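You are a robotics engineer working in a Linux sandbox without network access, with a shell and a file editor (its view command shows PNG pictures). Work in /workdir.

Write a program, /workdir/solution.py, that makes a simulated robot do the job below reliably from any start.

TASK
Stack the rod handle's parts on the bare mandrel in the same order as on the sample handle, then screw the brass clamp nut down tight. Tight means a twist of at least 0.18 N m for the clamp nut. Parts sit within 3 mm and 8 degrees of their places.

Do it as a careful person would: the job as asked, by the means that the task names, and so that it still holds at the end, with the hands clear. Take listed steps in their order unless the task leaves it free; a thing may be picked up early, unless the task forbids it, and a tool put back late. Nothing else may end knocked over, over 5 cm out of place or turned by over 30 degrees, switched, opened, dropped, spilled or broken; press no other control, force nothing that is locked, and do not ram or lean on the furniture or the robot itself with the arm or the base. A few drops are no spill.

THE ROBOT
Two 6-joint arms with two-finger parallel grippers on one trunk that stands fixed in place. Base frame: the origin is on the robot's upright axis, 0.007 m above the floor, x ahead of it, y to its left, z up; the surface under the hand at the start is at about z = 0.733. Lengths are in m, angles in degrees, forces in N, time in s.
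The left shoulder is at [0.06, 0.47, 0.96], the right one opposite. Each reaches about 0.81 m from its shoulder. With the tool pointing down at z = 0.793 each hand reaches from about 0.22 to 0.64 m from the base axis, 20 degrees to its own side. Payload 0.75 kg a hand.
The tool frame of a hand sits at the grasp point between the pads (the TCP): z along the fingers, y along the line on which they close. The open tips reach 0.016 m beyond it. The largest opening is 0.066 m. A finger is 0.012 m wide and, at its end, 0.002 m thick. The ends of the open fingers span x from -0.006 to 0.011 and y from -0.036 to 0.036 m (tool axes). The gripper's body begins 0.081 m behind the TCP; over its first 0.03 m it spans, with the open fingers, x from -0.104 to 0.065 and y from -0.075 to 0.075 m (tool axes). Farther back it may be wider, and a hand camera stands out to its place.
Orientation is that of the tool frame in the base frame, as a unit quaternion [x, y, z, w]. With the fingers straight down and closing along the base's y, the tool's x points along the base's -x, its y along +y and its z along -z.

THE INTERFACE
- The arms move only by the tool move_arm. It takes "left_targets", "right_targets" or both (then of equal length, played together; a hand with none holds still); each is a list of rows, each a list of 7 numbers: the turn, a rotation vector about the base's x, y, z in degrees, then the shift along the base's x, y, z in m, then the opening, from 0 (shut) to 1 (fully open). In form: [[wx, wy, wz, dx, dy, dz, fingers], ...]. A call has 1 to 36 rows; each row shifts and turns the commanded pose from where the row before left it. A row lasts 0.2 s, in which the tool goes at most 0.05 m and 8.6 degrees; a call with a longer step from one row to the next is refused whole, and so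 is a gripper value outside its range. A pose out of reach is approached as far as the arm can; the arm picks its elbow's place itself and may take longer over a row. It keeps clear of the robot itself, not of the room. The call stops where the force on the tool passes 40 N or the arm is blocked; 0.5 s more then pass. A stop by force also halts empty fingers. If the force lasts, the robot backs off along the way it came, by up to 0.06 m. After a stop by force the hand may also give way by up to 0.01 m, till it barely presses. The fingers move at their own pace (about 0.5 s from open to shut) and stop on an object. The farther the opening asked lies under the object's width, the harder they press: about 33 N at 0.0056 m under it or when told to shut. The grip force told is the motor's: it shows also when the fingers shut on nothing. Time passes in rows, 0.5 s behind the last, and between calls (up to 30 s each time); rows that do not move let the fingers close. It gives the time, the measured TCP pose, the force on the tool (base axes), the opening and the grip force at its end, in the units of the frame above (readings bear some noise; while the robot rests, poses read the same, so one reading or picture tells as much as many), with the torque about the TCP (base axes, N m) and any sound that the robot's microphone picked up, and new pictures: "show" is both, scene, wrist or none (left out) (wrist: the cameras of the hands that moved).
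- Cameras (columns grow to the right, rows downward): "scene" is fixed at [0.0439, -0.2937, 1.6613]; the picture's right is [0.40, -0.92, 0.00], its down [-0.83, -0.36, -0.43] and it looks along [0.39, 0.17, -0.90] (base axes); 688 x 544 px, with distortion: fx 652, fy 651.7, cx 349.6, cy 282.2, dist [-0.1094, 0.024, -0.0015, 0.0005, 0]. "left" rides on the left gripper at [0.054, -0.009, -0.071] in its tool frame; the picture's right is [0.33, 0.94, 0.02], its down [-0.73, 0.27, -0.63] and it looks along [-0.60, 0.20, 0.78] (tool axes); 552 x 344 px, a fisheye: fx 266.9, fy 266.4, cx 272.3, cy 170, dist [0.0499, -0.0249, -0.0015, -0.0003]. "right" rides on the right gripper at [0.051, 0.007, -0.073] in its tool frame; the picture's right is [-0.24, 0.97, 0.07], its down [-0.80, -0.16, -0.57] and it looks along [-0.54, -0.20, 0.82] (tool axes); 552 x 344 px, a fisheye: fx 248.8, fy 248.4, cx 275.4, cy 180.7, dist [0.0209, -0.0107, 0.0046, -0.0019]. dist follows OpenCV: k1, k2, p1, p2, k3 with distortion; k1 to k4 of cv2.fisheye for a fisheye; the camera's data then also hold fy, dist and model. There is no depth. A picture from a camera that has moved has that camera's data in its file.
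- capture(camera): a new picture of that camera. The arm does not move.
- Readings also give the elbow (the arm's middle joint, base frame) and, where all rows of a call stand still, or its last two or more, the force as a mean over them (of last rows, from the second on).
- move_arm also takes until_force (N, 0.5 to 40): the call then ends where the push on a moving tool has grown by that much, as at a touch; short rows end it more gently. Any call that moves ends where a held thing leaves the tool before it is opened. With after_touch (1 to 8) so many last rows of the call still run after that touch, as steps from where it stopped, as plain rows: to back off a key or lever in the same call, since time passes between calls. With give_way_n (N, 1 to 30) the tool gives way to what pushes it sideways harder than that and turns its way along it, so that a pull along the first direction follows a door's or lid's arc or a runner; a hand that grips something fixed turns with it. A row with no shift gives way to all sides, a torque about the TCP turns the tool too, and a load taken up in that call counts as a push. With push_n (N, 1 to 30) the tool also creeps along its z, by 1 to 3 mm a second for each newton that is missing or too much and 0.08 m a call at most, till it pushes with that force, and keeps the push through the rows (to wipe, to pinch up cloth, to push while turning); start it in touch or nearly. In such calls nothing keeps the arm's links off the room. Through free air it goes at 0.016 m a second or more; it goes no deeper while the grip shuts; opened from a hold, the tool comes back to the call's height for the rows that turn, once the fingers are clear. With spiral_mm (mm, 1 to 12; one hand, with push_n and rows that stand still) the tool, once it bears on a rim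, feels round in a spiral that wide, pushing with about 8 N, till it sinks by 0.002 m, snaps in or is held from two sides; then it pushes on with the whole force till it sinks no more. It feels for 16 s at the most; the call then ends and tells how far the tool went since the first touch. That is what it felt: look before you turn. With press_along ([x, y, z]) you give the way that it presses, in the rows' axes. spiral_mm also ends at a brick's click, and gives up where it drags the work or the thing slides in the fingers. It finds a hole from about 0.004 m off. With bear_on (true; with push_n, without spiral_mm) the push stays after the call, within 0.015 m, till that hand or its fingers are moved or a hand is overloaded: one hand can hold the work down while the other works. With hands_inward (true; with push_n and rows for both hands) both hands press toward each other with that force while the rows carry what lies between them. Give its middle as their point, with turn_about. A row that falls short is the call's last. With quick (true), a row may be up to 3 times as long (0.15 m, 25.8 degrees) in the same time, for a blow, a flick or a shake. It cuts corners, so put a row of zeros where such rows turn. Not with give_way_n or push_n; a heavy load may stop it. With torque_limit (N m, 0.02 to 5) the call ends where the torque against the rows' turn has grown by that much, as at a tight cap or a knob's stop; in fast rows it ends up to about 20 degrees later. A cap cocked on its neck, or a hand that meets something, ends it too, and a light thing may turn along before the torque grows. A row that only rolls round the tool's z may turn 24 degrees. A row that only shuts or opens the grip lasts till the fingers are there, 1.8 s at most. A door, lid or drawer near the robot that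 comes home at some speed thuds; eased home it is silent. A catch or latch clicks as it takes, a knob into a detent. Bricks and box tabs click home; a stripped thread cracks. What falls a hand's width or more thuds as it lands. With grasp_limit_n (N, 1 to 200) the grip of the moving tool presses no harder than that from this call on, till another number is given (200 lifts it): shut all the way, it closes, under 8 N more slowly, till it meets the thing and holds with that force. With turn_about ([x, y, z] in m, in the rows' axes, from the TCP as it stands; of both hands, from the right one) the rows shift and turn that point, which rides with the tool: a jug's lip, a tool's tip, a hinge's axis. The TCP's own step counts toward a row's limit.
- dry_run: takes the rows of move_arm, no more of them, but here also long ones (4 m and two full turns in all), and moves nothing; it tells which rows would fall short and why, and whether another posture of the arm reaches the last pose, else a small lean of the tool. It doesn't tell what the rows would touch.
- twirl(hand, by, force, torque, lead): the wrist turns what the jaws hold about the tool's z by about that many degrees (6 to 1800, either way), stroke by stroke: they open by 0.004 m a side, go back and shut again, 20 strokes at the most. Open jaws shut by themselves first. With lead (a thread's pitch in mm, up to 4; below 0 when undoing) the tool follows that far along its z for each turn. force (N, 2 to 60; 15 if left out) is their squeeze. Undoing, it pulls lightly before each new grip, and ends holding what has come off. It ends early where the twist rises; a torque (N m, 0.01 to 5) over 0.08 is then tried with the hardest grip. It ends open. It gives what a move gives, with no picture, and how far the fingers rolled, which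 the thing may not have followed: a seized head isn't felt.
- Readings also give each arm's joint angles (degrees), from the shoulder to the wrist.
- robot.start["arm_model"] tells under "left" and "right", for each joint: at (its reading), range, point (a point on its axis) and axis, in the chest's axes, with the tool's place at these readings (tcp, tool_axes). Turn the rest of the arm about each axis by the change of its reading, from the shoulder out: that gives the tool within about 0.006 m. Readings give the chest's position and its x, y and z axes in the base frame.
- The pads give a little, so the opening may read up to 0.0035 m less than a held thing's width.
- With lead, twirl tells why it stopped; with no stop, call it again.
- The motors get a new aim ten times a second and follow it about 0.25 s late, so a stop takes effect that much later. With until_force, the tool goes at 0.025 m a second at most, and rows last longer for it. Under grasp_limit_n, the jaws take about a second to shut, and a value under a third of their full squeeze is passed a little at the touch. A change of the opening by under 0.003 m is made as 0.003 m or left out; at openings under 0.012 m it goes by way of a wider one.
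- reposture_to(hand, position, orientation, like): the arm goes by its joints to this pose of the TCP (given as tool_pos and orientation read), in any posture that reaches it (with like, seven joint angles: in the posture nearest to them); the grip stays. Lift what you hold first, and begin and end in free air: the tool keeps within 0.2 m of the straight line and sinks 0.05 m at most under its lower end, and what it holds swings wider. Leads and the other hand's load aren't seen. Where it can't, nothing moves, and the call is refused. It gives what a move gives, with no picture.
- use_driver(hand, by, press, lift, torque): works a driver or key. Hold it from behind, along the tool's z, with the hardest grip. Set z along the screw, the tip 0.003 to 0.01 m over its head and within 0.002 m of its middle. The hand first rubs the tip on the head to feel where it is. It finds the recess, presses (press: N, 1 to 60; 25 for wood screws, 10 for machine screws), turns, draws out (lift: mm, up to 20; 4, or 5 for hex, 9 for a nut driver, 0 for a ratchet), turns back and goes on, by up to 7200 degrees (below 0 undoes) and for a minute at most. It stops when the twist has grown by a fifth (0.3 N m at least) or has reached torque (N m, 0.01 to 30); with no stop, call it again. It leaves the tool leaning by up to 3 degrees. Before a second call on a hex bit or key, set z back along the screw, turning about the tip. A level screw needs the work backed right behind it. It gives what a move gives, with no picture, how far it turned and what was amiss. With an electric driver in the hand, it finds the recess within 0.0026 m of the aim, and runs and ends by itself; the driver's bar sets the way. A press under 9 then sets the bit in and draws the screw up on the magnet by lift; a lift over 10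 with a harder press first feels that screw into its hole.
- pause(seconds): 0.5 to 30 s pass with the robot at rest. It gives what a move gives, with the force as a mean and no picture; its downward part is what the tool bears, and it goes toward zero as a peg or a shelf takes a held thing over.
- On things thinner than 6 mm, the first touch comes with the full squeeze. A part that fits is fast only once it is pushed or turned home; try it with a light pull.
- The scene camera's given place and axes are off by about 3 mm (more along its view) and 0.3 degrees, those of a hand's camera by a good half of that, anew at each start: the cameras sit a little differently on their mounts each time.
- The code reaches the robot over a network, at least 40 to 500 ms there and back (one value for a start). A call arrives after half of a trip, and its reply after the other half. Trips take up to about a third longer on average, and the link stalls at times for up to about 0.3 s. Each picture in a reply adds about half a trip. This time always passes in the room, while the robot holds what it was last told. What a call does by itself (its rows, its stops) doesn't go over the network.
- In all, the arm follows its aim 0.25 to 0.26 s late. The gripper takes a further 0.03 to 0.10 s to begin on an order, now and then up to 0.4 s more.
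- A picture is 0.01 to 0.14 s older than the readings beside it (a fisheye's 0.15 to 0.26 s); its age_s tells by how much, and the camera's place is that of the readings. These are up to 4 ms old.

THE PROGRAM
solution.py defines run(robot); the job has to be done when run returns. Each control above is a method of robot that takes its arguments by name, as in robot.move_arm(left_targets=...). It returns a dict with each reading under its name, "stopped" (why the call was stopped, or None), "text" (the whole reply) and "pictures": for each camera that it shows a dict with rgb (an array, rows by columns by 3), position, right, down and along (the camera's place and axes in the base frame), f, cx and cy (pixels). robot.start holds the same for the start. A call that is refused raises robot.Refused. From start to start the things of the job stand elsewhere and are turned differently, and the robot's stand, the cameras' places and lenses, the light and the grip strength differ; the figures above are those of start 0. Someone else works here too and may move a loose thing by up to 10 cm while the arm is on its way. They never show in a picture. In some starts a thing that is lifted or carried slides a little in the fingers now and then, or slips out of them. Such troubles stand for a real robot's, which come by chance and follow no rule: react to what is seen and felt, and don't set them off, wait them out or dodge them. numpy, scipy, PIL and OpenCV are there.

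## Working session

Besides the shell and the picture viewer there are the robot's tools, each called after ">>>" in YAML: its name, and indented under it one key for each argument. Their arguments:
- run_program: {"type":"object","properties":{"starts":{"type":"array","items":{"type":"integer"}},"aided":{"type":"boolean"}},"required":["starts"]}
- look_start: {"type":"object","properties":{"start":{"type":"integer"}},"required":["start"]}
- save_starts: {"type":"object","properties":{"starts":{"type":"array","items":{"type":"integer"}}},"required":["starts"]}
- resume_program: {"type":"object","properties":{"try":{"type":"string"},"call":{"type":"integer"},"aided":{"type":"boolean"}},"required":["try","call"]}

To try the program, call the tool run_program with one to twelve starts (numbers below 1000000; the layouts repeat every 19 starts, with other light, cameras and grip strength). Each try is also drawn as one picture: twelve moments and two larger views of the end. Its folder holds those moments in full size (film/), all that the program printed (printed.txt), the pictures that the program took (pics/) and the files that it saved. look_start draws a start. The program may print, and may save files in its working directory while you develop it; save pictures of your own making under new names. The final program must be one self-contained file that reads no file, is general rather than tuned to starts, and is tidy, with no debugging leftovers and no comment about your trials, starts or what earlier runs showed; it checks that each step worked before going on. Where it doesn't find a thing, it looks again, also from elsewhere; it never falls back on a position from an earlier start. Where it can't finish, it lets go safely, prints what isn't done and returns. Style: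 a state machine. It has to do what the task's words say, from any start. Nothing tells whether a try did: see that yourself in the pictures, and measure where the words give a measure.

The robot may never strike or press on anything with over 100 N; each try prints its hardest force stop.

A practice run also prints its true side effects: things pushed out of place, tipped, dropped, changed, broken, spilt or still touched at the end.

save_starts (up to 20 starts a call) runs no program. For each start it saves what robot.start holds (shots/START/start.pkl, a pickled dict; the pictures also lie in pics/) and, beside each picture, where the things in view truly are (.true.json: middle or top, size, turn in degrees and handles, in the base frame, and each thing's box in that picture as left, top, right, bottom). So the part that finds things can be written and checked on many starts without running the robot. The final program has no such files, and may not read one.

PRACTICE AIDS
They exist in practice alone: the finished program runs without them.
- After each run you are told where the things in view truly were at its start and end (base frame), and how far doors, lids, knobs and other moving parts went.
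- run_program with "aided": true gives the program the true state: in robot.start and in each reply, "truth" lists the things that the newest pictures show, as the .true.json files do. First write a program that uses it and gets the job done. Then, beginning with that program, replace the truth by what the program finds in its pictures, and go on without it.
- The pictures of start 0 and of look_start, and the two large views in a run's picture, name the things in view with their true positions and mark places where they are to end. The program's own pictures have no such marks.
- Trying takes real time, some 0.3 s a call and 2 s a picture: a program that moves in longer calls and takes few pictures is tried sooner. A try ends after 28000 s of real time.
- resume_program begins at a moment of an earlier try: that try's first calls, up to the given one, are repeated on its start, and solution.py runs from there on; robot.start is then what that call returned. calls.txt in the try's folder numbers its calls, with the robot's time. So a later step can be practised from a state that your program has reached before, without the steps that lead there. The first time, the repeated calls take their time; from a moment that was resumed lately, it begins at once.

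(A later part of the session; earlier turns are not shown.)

View /workdir/v/a.png

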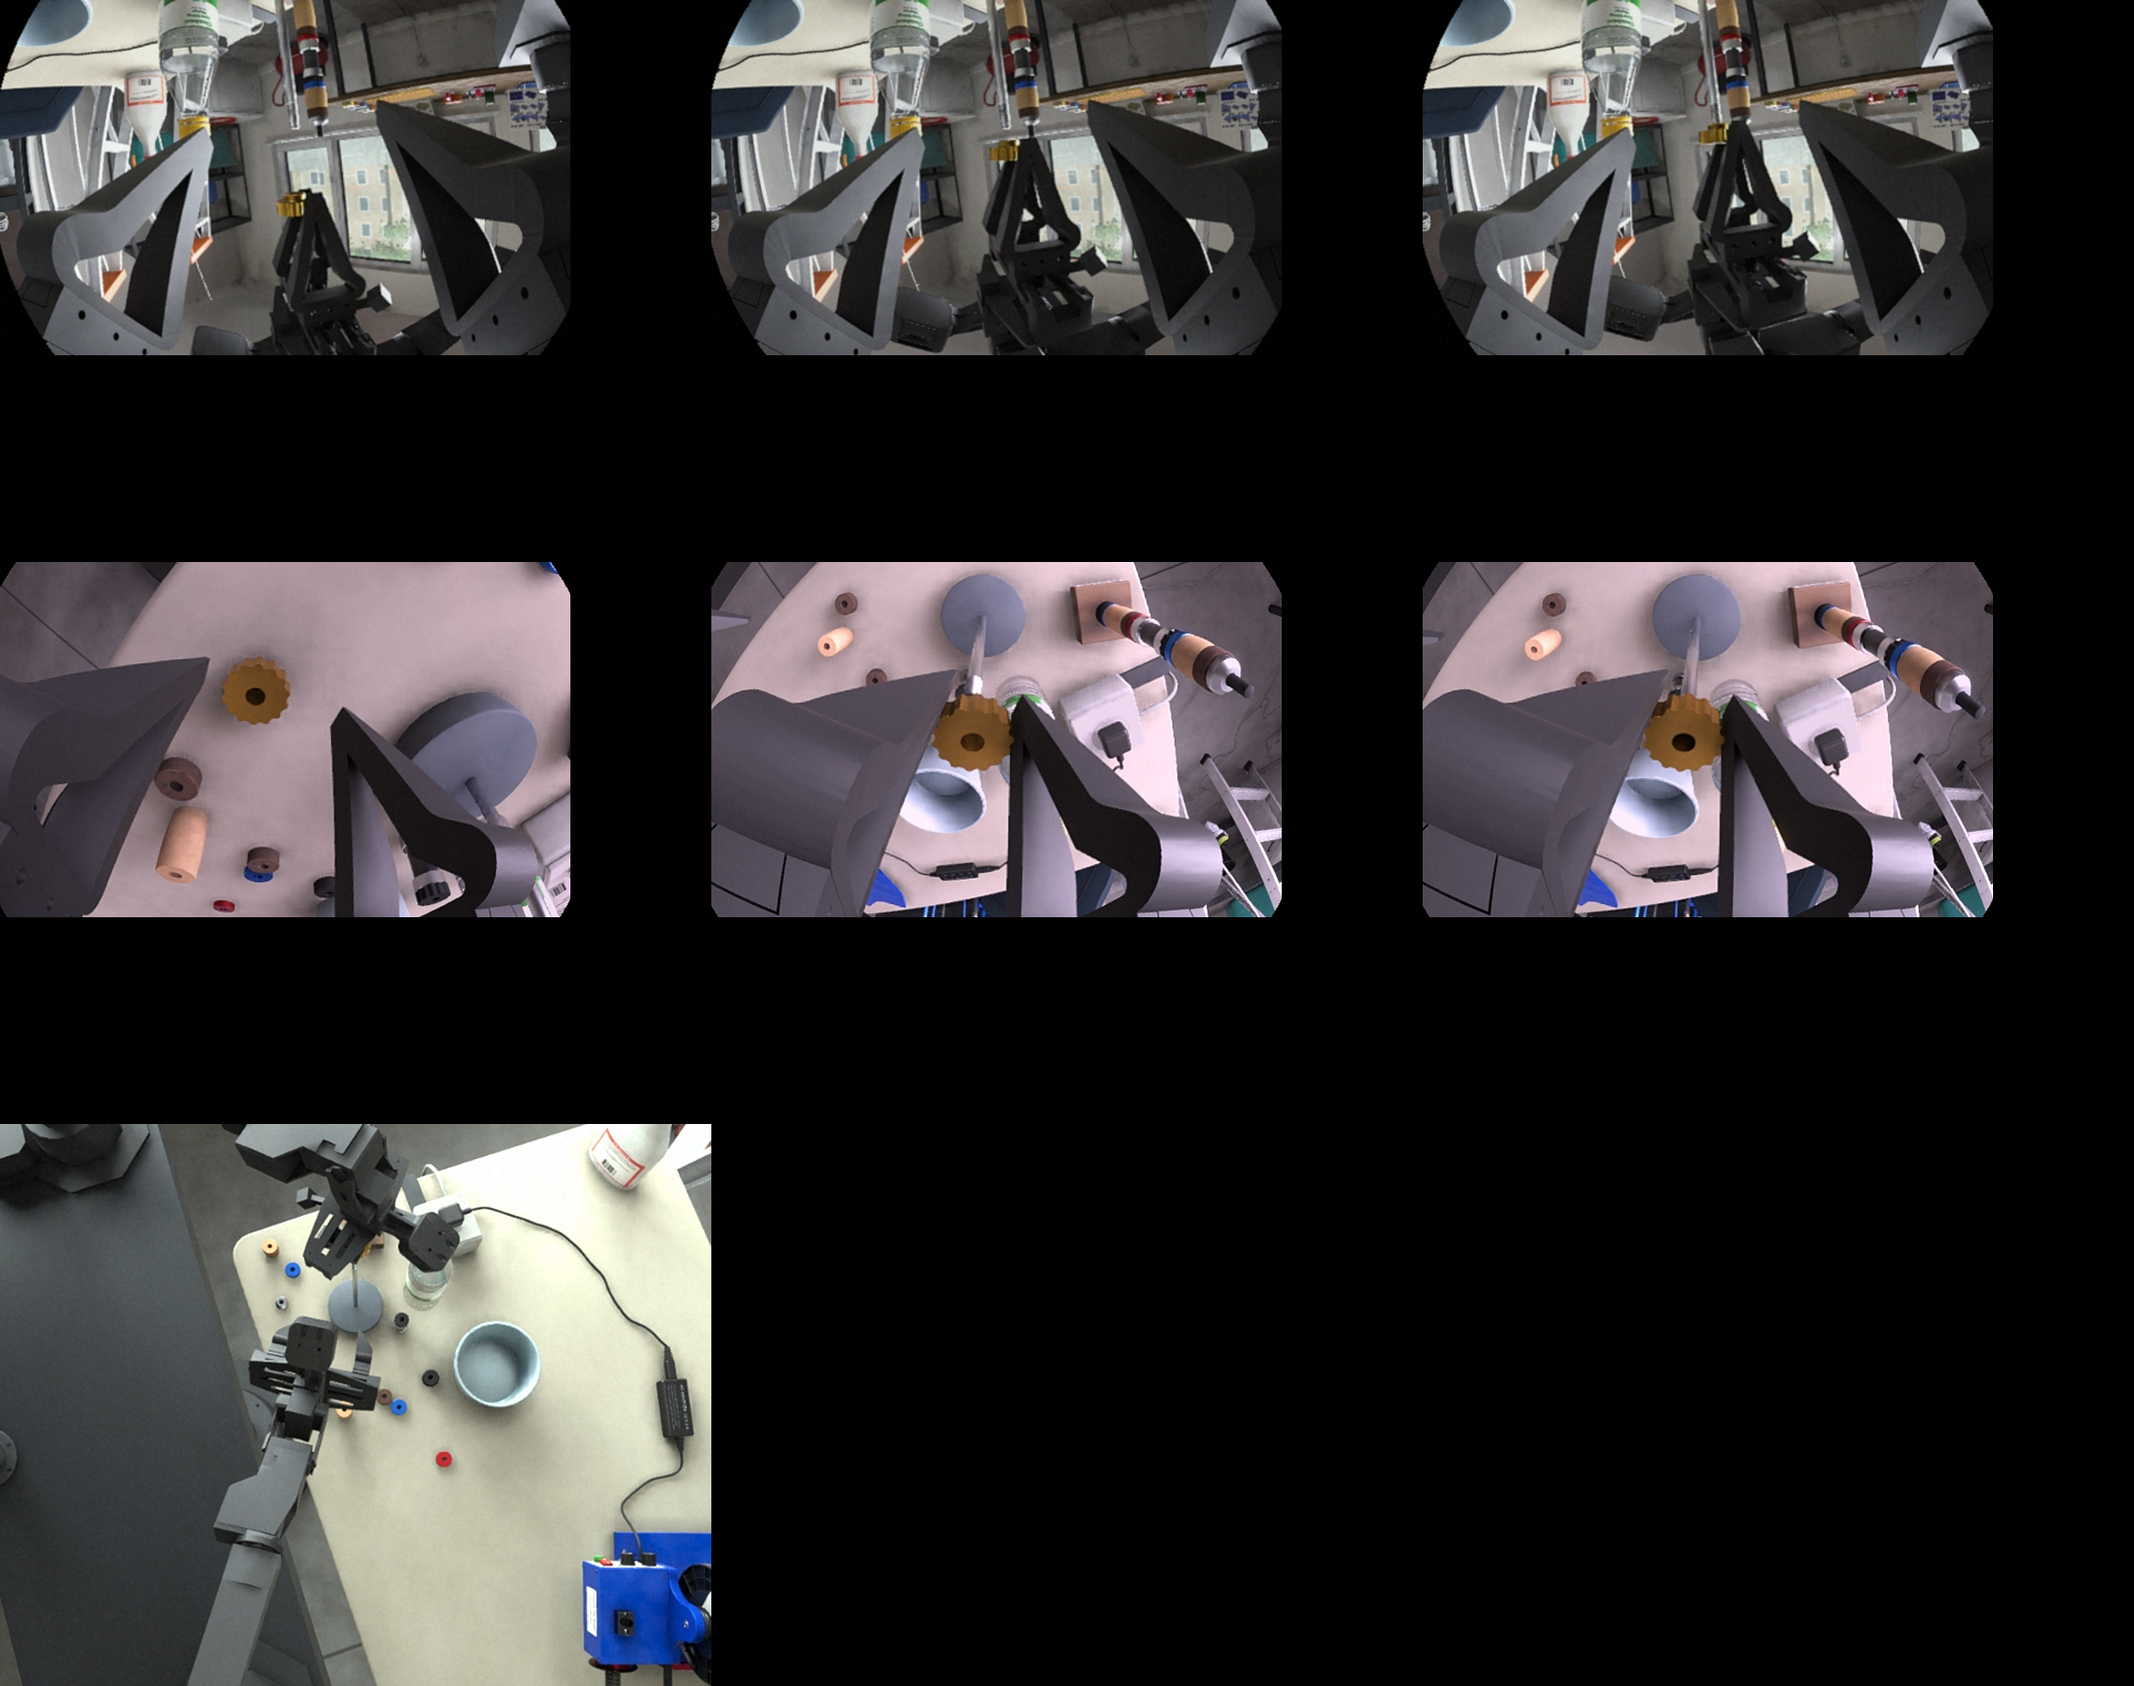

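```bash
cd /workdir && ls && cat explib.py && cat kin.py && cat cam.py && cat mont.py
```

```text
cam.py
dump.py
explib.py
kin.py
mont.py
pics
runs
shots
solution.py
start0
t.py
v
import numpy as np, pickle, time
from scipy.spatial.transform import Rotation as Rot
np.set_printoptions(precision=4,suppress=True,linewidth=200)
DOWN=Rot.from_quat([0,1,0,0])
class X:
    def __init__(s,robot):
        s.r=robot; s.last=robot.start; s.log=[('start',{},robot.start)]; s.grip={'left':1.0,'right':1.0}
    def call(s,name,**k):
        o=getattr(s.r,name)(**k); s.log.append((name,k,o))
        if 'left_tool_pos' in o: s.last=o
        return o
    def pos(s,h): return np.array(s.last[h+'_tool_pos'])
    def rot(s,h): return Rot.from_quat(s.last[h+'_orientation'])
    def rel(s,h,d,w=(0,0,0),g=None,n=None,step=0.03,hold=0,**k):
        if g is not None: s.grip[h]=g
        d=np.array(d,float); w=np.array(w,float)
        n=n or int(max(1,np.ceil(np.linalg.norm(d)/step),np.ceil(np.linalg.norm(w)/7)))
        rows=[[*(w/n),*(d/n),s.grip[h]]]*n+[[0,0,0,0,0,0,s.grip[h]]]*hold
        p0=s.pos(h)
        o=s.call('move_arm',**{h+'_targets':[[float(v) for v in r] for r in rows]},**k)
        print(len(s.log)-1,h,'asked',d*1000,'went',(s.pos(h)-p0)*1000,'at',s.pos(h),'tilt',np.round((s.rot(h)*DOWN.inv()).as_rotvec(degrees=True),1),'F',o[h+'_force'],'M',o[h+'_moment'],'w',o[h+'_grip_width'],o[h+'_finger_force'],'t',o['time_s'],o['stopped'])
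        return o
    def go(s,h,p,R=None,**k):
        w=(0,0,0) if R is None else (R*s.rot(h).inv()).as_rotvec(degrees=True)
        return s.rel(h,np.array(p)-s.pos(h),w,**k)
    def save(s): pickle.dump(s.log,open('log.pkl','wb'))
def thing(o,name,k=0):
    t=o['truth']; t=t['things'] if isinstance(t,dict) else t
    return [x for x in t if x['name']==name][k]
def yaw(a): return Rot.from_euler('z',a,degrees=True)*DOWN
def st(o,n='butt ring'):
    t=thing(o,n); m=thing(o,'mandrel stand')
    return f"   part {t['centre']} yaw {t['yaw']} tilt {t['tilt']} {t['foot_top_z']} stand {m['centre']} {m['yaw']} {m['tilt']} {m['foot_top_z']}"
def extra(o): return [l for l in o['text'].split('\n') if not l.startswith(('left','right_','right joints','chest','time_s'))]
def tool(a,t): return Rot.from_euler('z',a,degrees=True)*Rot.from_euler('y',-t,degrees=True)*DOWN
import numpy as np
from scipy.spatial.transform import Rotation as Rot
L1,L2,L3,OFF=0.30585,0.3,0.1997,np.radians(11.23)
T0=np.array([[0,0,1.],[0,1,0],[-1,0,0]])
SH={'left':np.array([0.06,0.47,0.96]),'right':np.array([0.06,-0.47,0.96])}
def rot(ax,a):
    a=np.asarray(a,float); M=np.zeros(a.shape+(3,3)); i,j=(ax+1)%3,(ax+2)%3
    M[...,ax,ax]=1; M[...,i,i]=M[...,j,j]=np.cos(a); M[...,j,i]=np.sin(a); M[...,i,j]=-np.sin(a); return M
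def fk(h,q):
    q=np.asarray(q,float)
    A=rot(2,q[...,0]); U=A@rot(1,q[...,1]+OFF); F=A@rot(1,q[...,1]+q[...,2]-np.pi/2)
    W=F@rot(0,q[...,3])@rot(1,q[...,4])@rot(0,q[...,5])
    return SH[h]+L1*U[...,2]+L2*F[...,0]+L3*W[...,0],W@T0
def ik(h,p,R):
    w=p-L3*R[...,2]-SH[h]; a=np.arctan2(w[...,1],w[...,0]); r=np.hypot(w[...,0],w[...,1]); d=np.linalg.norm(w,axis=-1)
    bend=np.arccos(np.clip((d*d-L1*L1-L2*L2)/(2*L1*L2),-1,1))
    up=np.arctan2(r,w[...,2])-np.arctan2(L2*np.sin(bend),L1+L2*np.cos(bend))
    F=rot(2,a)@rot(1,up+bend-np.pi/2); M=np.swapaxes(F,-1,-2)@R@T0.T
    return np.stack([a,up-OFF,bend+OFF,np.arctan2(M[...,1,0],-M[...,2,0]),np.arccos(np.clip(M[...,0,0],-1,1)),np.arctan2(M[...,0,1],M[...,0,2])],-1)
def jac(h,q):
    p,R=fk(h,q); J=np.zeros((6,6))
    for i in range(6):
        d=np.zeros(6); d[i]=1e-6; p2,R2=fk(h,q+d); J[:3,i]=(p2-p)/1e-6; J[3:,i]=Rot.from_matrix(R2@R.T).as_rotvec()/1e-6
    return J
import numpy as np, cv2
def proj(p,X):
    X=np.asarray(X,float); d=X-np.asarray(p['position'])
    x=d@np.asarray(p['right']); y=d@np.asarray(p['down']); z=d@np.asarray(p['along'])
    k=np.asarray(p['dist'])
    if p['model']=='fisheye':
        r=np.hypot(x,y)+1e-12; t=np.arctan2(r,z); t2=t*t
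        td=t*(1+t2*(k[0]+t2*(k[1]+t2*(k[2]+t2*k[3]))))
        a=x/r*td; b=y/r*td
    else:
        x=x/z;y=y/z;r2=x*x+y*y; g=1+r2*(k[0]+r2*(k[1]+r2*k[4]))
        a=x*g+2*k[2]*x*y+k[3]*(r2+2*x*x); b=y*g+k[2]*(r2+2*y*y)+2*k[3]*x*y
    return np.stack([p['f']*a+p['cx'],p['fy']*b+p['cy']],-1)
def side(p,c,z0,z1,w,res=0.0005):
    c=np.asarray(c[:2]); v=c-np.asarray(p['position'])[:2]; v/=np.linalg.norm(v); u=np.array([v[1],-v[0]])
    a=np.arange(-w,w,res); z=np.arange(z1,z0,-res)
    X=np.zeros((len(z),len(a),3)); X[...,:2]=c+a[None,:,None]*u; X[...,2]=z[:,None]
    m=proj(p,X).astype(np.float32)
    return cv2.remap(p['rgb'],m[...,0],m[...,1],cv2.INTER_CUBIC)
def ray(p,uv):
    uv=np.asarray(uv,float); a=(uv[...,0]-p['cx'])/p['f']; b=(uv[...,1]-p['cy'])/p['fy']; k=np.asarray(p['dist'])
    if p['model']=='fisheye':
        td=np.hypot(a,b)+1e-12; t=td.copy()
        for _ in range(8):
            t2=t*t; t=td/(1+t2*(k[0]+t2*(k[1]+t2*(k[2]+t2*k[3]))))
        x=a/td*np.sin(t);y=b/td*np.sin(t);z=np.cos(t)
    else:
        x,y=a.copy(),b.copy()
        for _ in range(10):
            r2=x*x+y*y; g=1+r2*(k[0]+r2*(k[1]+r2*k[4]))
            x,y=(a-2*k[2]*x*y-k[3]*(r2+2*x*x))/g,(b-k[2]*(r2+2*y*y)-2*k[3]*x*y)/g
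        z=np.ones_like(x)
    d=x[...,None]*np.asarray(p['right'])+y[...,None]*np.asarray(p['down'])+z[...,None]*np.asarray(p['along'])
    return d/np.linalg.norm(d,axis=-1,keepdims=True)
def crop(p,u,v,r,z=6,gain=1):
    M=np.array([[1/z,0,u-r],[0,1/z,v-r]])
    im=cv2.warpAffine(p['rgb'],M,(2*r*z,2*r*z),flags=cv2.INTER_CUBIC|cv2.WARP_INVERSE_MAP)
    if gain!=1: im=(255*(im/255.)**(1/gain)).astype(np.uint8)
    return np.ascontiguousarray(im[...,::-1])
import cv2, numpy as np, sys
def mont(files,cols,out,scale=1.0,labels=None):
    ims=[cv2.imread(f) if isinstance(f,str) else f for f in files]
    ims=[cv2.resize(i,None,fx=scale,fy=scale,interpolation=cv2.INTER_CUBIC if scale>1 else cv2.INTER_AREA) for i in ims]
    h=max(i.shape[0] for i in ims); w=max(i.shape[1] for i in ims)
    rows=(len(ims)+cols-1)//cols
    M=np.zeros((rows*h,cols*w,3),np.uint8)
    for k,i in enumerate(ims):
        i=i.copy()
        if labels: cv2.putText(i,str(labels[k]),(3,14),0,0.5,(0,255,0),1)
        M[k//cols*h:k//cols*h+i.shape[0],k%cols*w:k%cols*w+i.shape[1]]=i
    cv2.imwrite(out,M)
```

```bash
cd /workdir && ls shots/0 shots/0/pics && cat shots/0/pics/000_scene.true.json | head -c 5000; ls runs
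```

```text
shots/0:
pics
start.pkl

shots/0/pics:
000_left.json
000_left.png
000_left.true.json
000_right.json
000_right.png
000_right.true.json
000_scene.json
000_scene.png
000_scene.true.json
{"time_s": 0.0, "things": [{"name": "mandrel stand", "centre": [0.412, -0.026, 0.845], "size": [0.093, 0.093, 0.225], "yaw": -83.0, "tilt": 0, "foot_top_z": [0.733, 0.958], "box": [257, 195, 317, 300]}, {"name": "butt ring", "centre": [0.222, -0.181, 0.739], "size": [0.028, 0.028, 0.013], "yaw": -4.0, "tilt": 0, "foot_top_z": [0.733, 0.746], "box": [318, 411, 337, 431]}, {"name": "trim ring", "centre": [0.259, 0.012, 0.737], "size": [0.026, 0.026, 0.007], "yaw": 38.0, "tilt": 0, "foot_top_z": [0.733, 0.74], "box": [212, 338, 230, 357]}, {"name": "long cork grip", "centre": [0.342, -0.15, 0.755], "size": [0.026, 0.026, 0.045], "yaw": -107.0, "tilt": 0, "foot_top_z": [0.733, 0.777], "box": [332, 324, 350, 350]}, {"name": "burl ring", "centre": [0.437, -0.159, 0.738], "size": [0.026, 0.026, 0.011], "yaw": 164.0, "tilt": 0, "foot_top_z": [0.733, 0.744], "box": [364, 281, 381, 300]}, {"name": "trim ring", "centre": [0.332, -0.299, 0.737], "size": [0.026, 0.026, 0.007], "yaw": 5.0, "tilt": 0, "foot_top_z": [0.733, 0.74], "box": [423, 377, 442, 395]}, {"name": "rod reel seat", "centre": [0.389, -0.217, 0.761], "size": [0.024, 0.024, 0.056], "yaw": 69.0, "tilt": 0, "foot_top_z": [0.733, 0.789], "box": [387, 311, 406, 340]}, {"name": "trim ring", "centre": [0.331, -0.247, 0.737], "size": [0.026, 0.026, 0.007], "yaw": -32.0, "tilt": 0, "foot_top_z": [0.733, 0.74], "box": [390, 364, 409, 382]}, {"name": "short cork grip", "centre": [0.28, 0.068, 0.745], "size": [0.026, 0.026, 0.024], "yaw": 4.0, "tilt": 0, "foot_top_z": [0.733, 0.757], "box": [184, 309, 204, 331]}, {"name": "burl ring", "centre":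 [0.269, 0.115, 0.738], "size": [0.026, 0.026, 0.011], "yaw": 107.0, "tilt": 0, "foot_top_z": [0.733, 0.744], "box": [156, 306, 175, 324]}, {"name": "winding check", "centre": [0.323, 0.004, 0.737], "size": [0.022, 0.022, 0.009], "yaw": -147.0, "tilt": 0, "foot_top_z": [0.733, 0.742], "box": [238, 306, 253, 321]}, {"name": "clamp nut", "centre": [0.312, -0.053, 0.74], "size": [0.027, 0.027, 0.014], "yaw": -22.0, "tilt": 0, "foot_top_z": [0.733, 0.747], "box": [265, 323, 284, 342]}, {"name": "sample rod handle", "centre": [0.409, 0.091, 0.847], "size": [0.067, 0.067, 0.228], "yaw": -101.0, "tilt": 0, "foot_top_z": [0.733, 0.961], "box": [192, 189, 251, 274]}, {"name": "lid", "centre": [0.541, -0.097, 0.943], "size": [0.032, 0.032, 0.013], "yaw": -94.0, "tilt": 0, "foot_top_z": [0.936, 0.949], "box": [353, 136, 377, 159]}, {"name": "water bottle", "centre": [0.541, -0.097, 0.839], "size": [0.064, 0.064, 0.213], "yaw": -94.0, "tilt": 0, "foot_top_z": [0.733, 0.946], "box": [342, 150, 377, 211]}, {"name": "spooler plug", "centre": [0.579, 0.016, 0.795], "size": [0.034, 0.036, 0.045], "yaw": -96.0, "tilt": 0, "foot_top_z": [0.772, 0.817], "box": [293, 142, 321, 174]}]}002_start11
004_start0
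005_start15
006_start15
007_start8
008_start8
009_start8
```

View /workdir/shots/0/pics/000_scene.png

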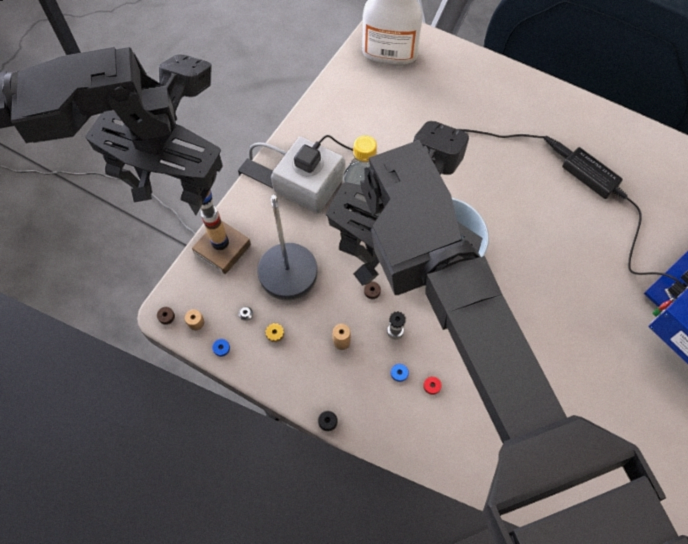

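```bash
cd /workdir && ls runs/*/ runs/*/pics | head -150; cat runs/007_start8/printed.txt | head -60
```

```text
runs/002_start11/:
pics

runs/002_start11/pics:
000_left.json
000_left.png
000_right.json
000_right.png
000_scene.json
000_scene.png

runs/004_start0/:
calls.txt
film
film.png
log.pkl
pics
printed.txt
solution.py

runs/004_start0/pics:
000_left.json
000_left.png
000_right.json
000_right.png
000_scene.json
000_scene.png
003_right.json
003_right.png
003_scene.json
003_scene.png
004_right.json
004_right.png
005_right.json
005_right.png
006_right.json
006_right.png
028_right.json
028_right.png
028_scene.json
028_scene.png

runs/005_start15/:
calls.txt
film
film.png
log.pkl
pics
printed.txt
solution.py

runs/005_start15/pics:
000_left.json
000_left.png
000_right.json
000_right.png
000_scene.json
000_scene.png
001_scene.json
001_scene.png
002_right.json
002_right.png
003_right.json
003_right.png
004_right.json
004_right.png
005_right.json
005_right.png
007_right.json
007_right.png
009_right.json
009_right.png
011_right.json
011_right.png
013_right.json
013_right.png
013_scene.json
013_scene.png
014_right.json
014_right.png
015_right.json
015_right.png
016_right.json
016_right.png
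017_right.json
017_right.png
019_right.json
019_right.png
020_right.json
020_right.png
021_right.json
021_right.png
022_right.json
022_right.png
023_right.json
023_right.png
025_right.json
025_right.png
026_right.json
026_right.png
026_scene.json
026_scene.png
027_right.json
027_right.png
027_scene.json
027_scene.png

runs/006_start15/:
calls.txt
film
film.png
log.pkl
pics
printed.txt
solution.py

runs/006_start15/pics:
016_right.json
016_right.png
017_right.json
017_right.png
019_right.json
019_right.png
020_right.json
020_right.png
021_right.json
021_right.png
022_right.json
022_right.png
024_right.json
024_right.png
025_right.json
025_right.png
026_right.json
026_right.png
027_right.json
027_right.png
029_right.json
029_right.png
031_right.json
031_right.png
032_right.json
032_right.png
033_right.json
033_right.png
034_right.json
034_right.png
036_right.json
036_right.png
038_right.json
1 right asked [   0. -150.   30.] went [   2.5 -146.1   28.5] at [ 0.2772 -0.2396  1.0909] tilt [-0.5  0.6  0. ] F [3.7, 4.6, 2.5] M [0.13, -0.14, -0.04] w 0.0659 0.1 t 1.9 None
2 left asked [ -45.3 -109.5  -16.8] went [ -44.5 -107.3  -14.4] at [0.2858 0.0222 1.0324] tilt [ -1.1   0.5 -62.9] F [-5.0, 8.7, -4.1] M [-0.13, -0.08, 0.04] w 0.0659 0.1 t 5.1 None
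3 left asked [  -0.8   -2.2 -182.4] went [  -0.9   -2.  -177.9] at [0.2849 0.0202 0.8545] tilt [ -0.2   0.1 -63.5] F [0.5, -0.6, 1.9] M [0.11, 0.12, 0.01] w 0.0659 0.0 t 7.7 None
4 left asked [  0.1  -0.2 -54.5] went [  0.2  -0.7 -54.3] at [0.2851 0.0195 0.8002] tilt [  0.    0.  -63.8] F [0.6, -1.5, 2.4] M [0.12, 0.08, 0.04] w 0.0659 0.0 t 9.6 None
6 left asked [ -0.1   0.5 -20.2] went [ -0.9   1.2 -20.7] at [0.2842 0.0207 0.7795] tilt [ -0.1  -0.1 -63.8] F [1.8, -1.4, 1.6] M [0.14, 0.08, -0.01] w 0.0499 0.0 t 11.7 None
7 left asked [  0.   0. -40.] went [ -0.4   0.6 -24.2] at [0.2838 0.0213 0.7553] tilt [ -0.1  -0.1 -63.8] F [-0.4, -0.5, 7.8] M [-0.08, 0.08, -0.03] w 0.0499 0.2 t 14.4 stopped in row 8 (left hand): the force on the tool changed by as much as was asked; the commanded pose now lies on the row's line, as far along as the tool got
8 left asked [0. 0. 3.] went [0. 0. 0.] at [0.2838 0.0213 0.7553] tilt [ -0.1  -0.1 -63.8] F [1.3, -2.0, 3.5] M [-0.19, -0.01, -0.06] w 0.0499 0.1 t 15.7 None
9 left asked [0. 0. 0.] went [-0.4  0.7 -0.3] at [0.2834 0.022  0.755 ] tilt [  0.    0.1 -63.8] F [0.5, 2.9, 0.3] M [-0.18, -0.07, 0.03] w 0.0238 26.4 t 17.4 None
   part [0.29, 0.021, 0.745] yaw 178.0 tilt 2 [0.737, 0.752] stand [0.395, 0.076, 0.85] 86.0 0 [0.738, 0.963]
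10 left asked [  1.6  -2.  278. ] went [  5.2  -7.4 282.8] at [0.2886 0.0146 1.0378] tilt [ -0.2  -0.6 -63.5] F [-4.0, 8.3, -3.4] M [-0.1, -0.04, 0.03] w 0.0238 27.1 t 20.4 None
11 left asked [106.4  61.4 -14.8] went [105.1  61.2 -11.8] at [0.3937 0.0758 1.026 ] tilt [  0.1   0.  -49.9] F [-7.6, 8.5, -5.1] M [-0.09, -0.13, 0.0] w 0.0238 27.4 t 22.7 None
12 right asked [ 13.5071 146.2291 -67.8   ] went [ 11.3 146.  -64.1] at [ 0.2882 -0.0947  1.0267] tilt [ 28.4 -49.8  54.1] F [-0.5, 0.8, 3.3] M [-0.15, 0.06, 0.04] w 0.0659 0.0 t 26.3 None
13 right asked [ 54.5035  85.4646 -43.7   ] went [ 52.3  82.2 -52.2] at [ 0.3405 -0.0125  0.9745] tilt [ 27.8 -49.   54. ] F [-4.2, -3.4, 1.3] M [-0.15, 0.08, 0.02] w 0.0659 0.0 t 28.4 None
real 33.44717884063721
   part [0.401, 0.073, 1.016] yaw -168.0 tilt 2 [1.009, 1.023] stand [0.395, 0.076, 0.85] 86.0 0 [0.738, 0.963]
14 left asked [ -6.   3. -16.] went [ -2.4   2.9 -35.5] at [0.3914 0.0788 0.9905] tilt [  1.1   2.1 -49.9] F [8.4, -9.3, 2.0] M [0.12, 0.07, -0.01] w 0.0238 26.7 t 30.0 None
   part [0.398, 0.076, 0.98] yaw -168.0 tilt 4 [0.972, 0.988] stand [0.395, 0.076, 0.85] 86.0 0 [0.738, 0.963]
16 left asked [-3.  0.  0.] went [-2.6 -0.1  0.8] at [0.3888 0.0787 0.9913] tilt [  1.1   2.  -49.8] F [8.0, -9.5, 1.8] M [0.15, 0.07, 0.03] w 0.0238 27.4 t 32.0 None
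   part [0.395, 0.076, 0.981] yaw -168.0 tilt 3 [0.973, 0.989] stand [0.395, 0.076, 0.85] 86.0 0 [0.738, 0.963]
18 left asked [ 0.  0. -2.] went [-0.4  0.6 -2.5] at [0.3884 0.0793 0.9888] tilt [  1.1   2.  -49.8] F [7.2, -9.9, 2.4] M [0.15, 0.09, -0.01] w 0.0238 26.8 t 33.9 None
   part [0.395, 0.077, 0.978] yaw -168.0 tilt 3 [0.97, 0.986] stand [0.395, 0.076, 0.85] 86.0 0 [0.738, 0.963]
20 left asked [ 0. -1. -3.] went [-0.3 -1.2 -0.2] at [0.3881 0.0781 0.9886] tilt [  0.9   1.8 -49.8] F [7.0, -7.0, 1.6] M [0.12, 0.06, -0.01] w 0.0238 26.8 t 35.9 None
   part [0.395, 0.076, 0.978] yaw -168.0 tilt 3 [0.97, 0.986] stand [0.395, 0.076, 0.85] 86.0 0 [0.738, 0.963]
22 left asked [ 0.  0. -4.] went [ 0.  -0.1 -5.4] at [0.3881 0.078  0.9832] tilt [  0.9   1.9 -49.8] F [7.3, -8.5, 2.1] M [0.16, 0.1, -0.01] w 0.0238 27.0 t 37.9 None
   part [0.395, 0.076, 0.973] yaw -168.0 tilt 3 [0.965, 0.981] stand [0.395, 0.076, 0.85] 86.0 0 [0.738, 0.963]
24 left asked [  0.   0. -12.] went [ 0.   0.2 -6.5] at [0.3881 0.0782 0.9767] tilt [  0.7   1.3 -49.8] F [6.9, -6.6, 2.3] M [0.08, 0.05, 0.01] w 0.0238 26.9 t 40.9 None
   part [0.395, 0.076, 0.966] yaw -168.0 tilt 3 [0.958, 0.974] stand [0.395, 0.076, 0.85] 86.0 0 [0.738, 0.963] []
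real 56.904874086380005
```

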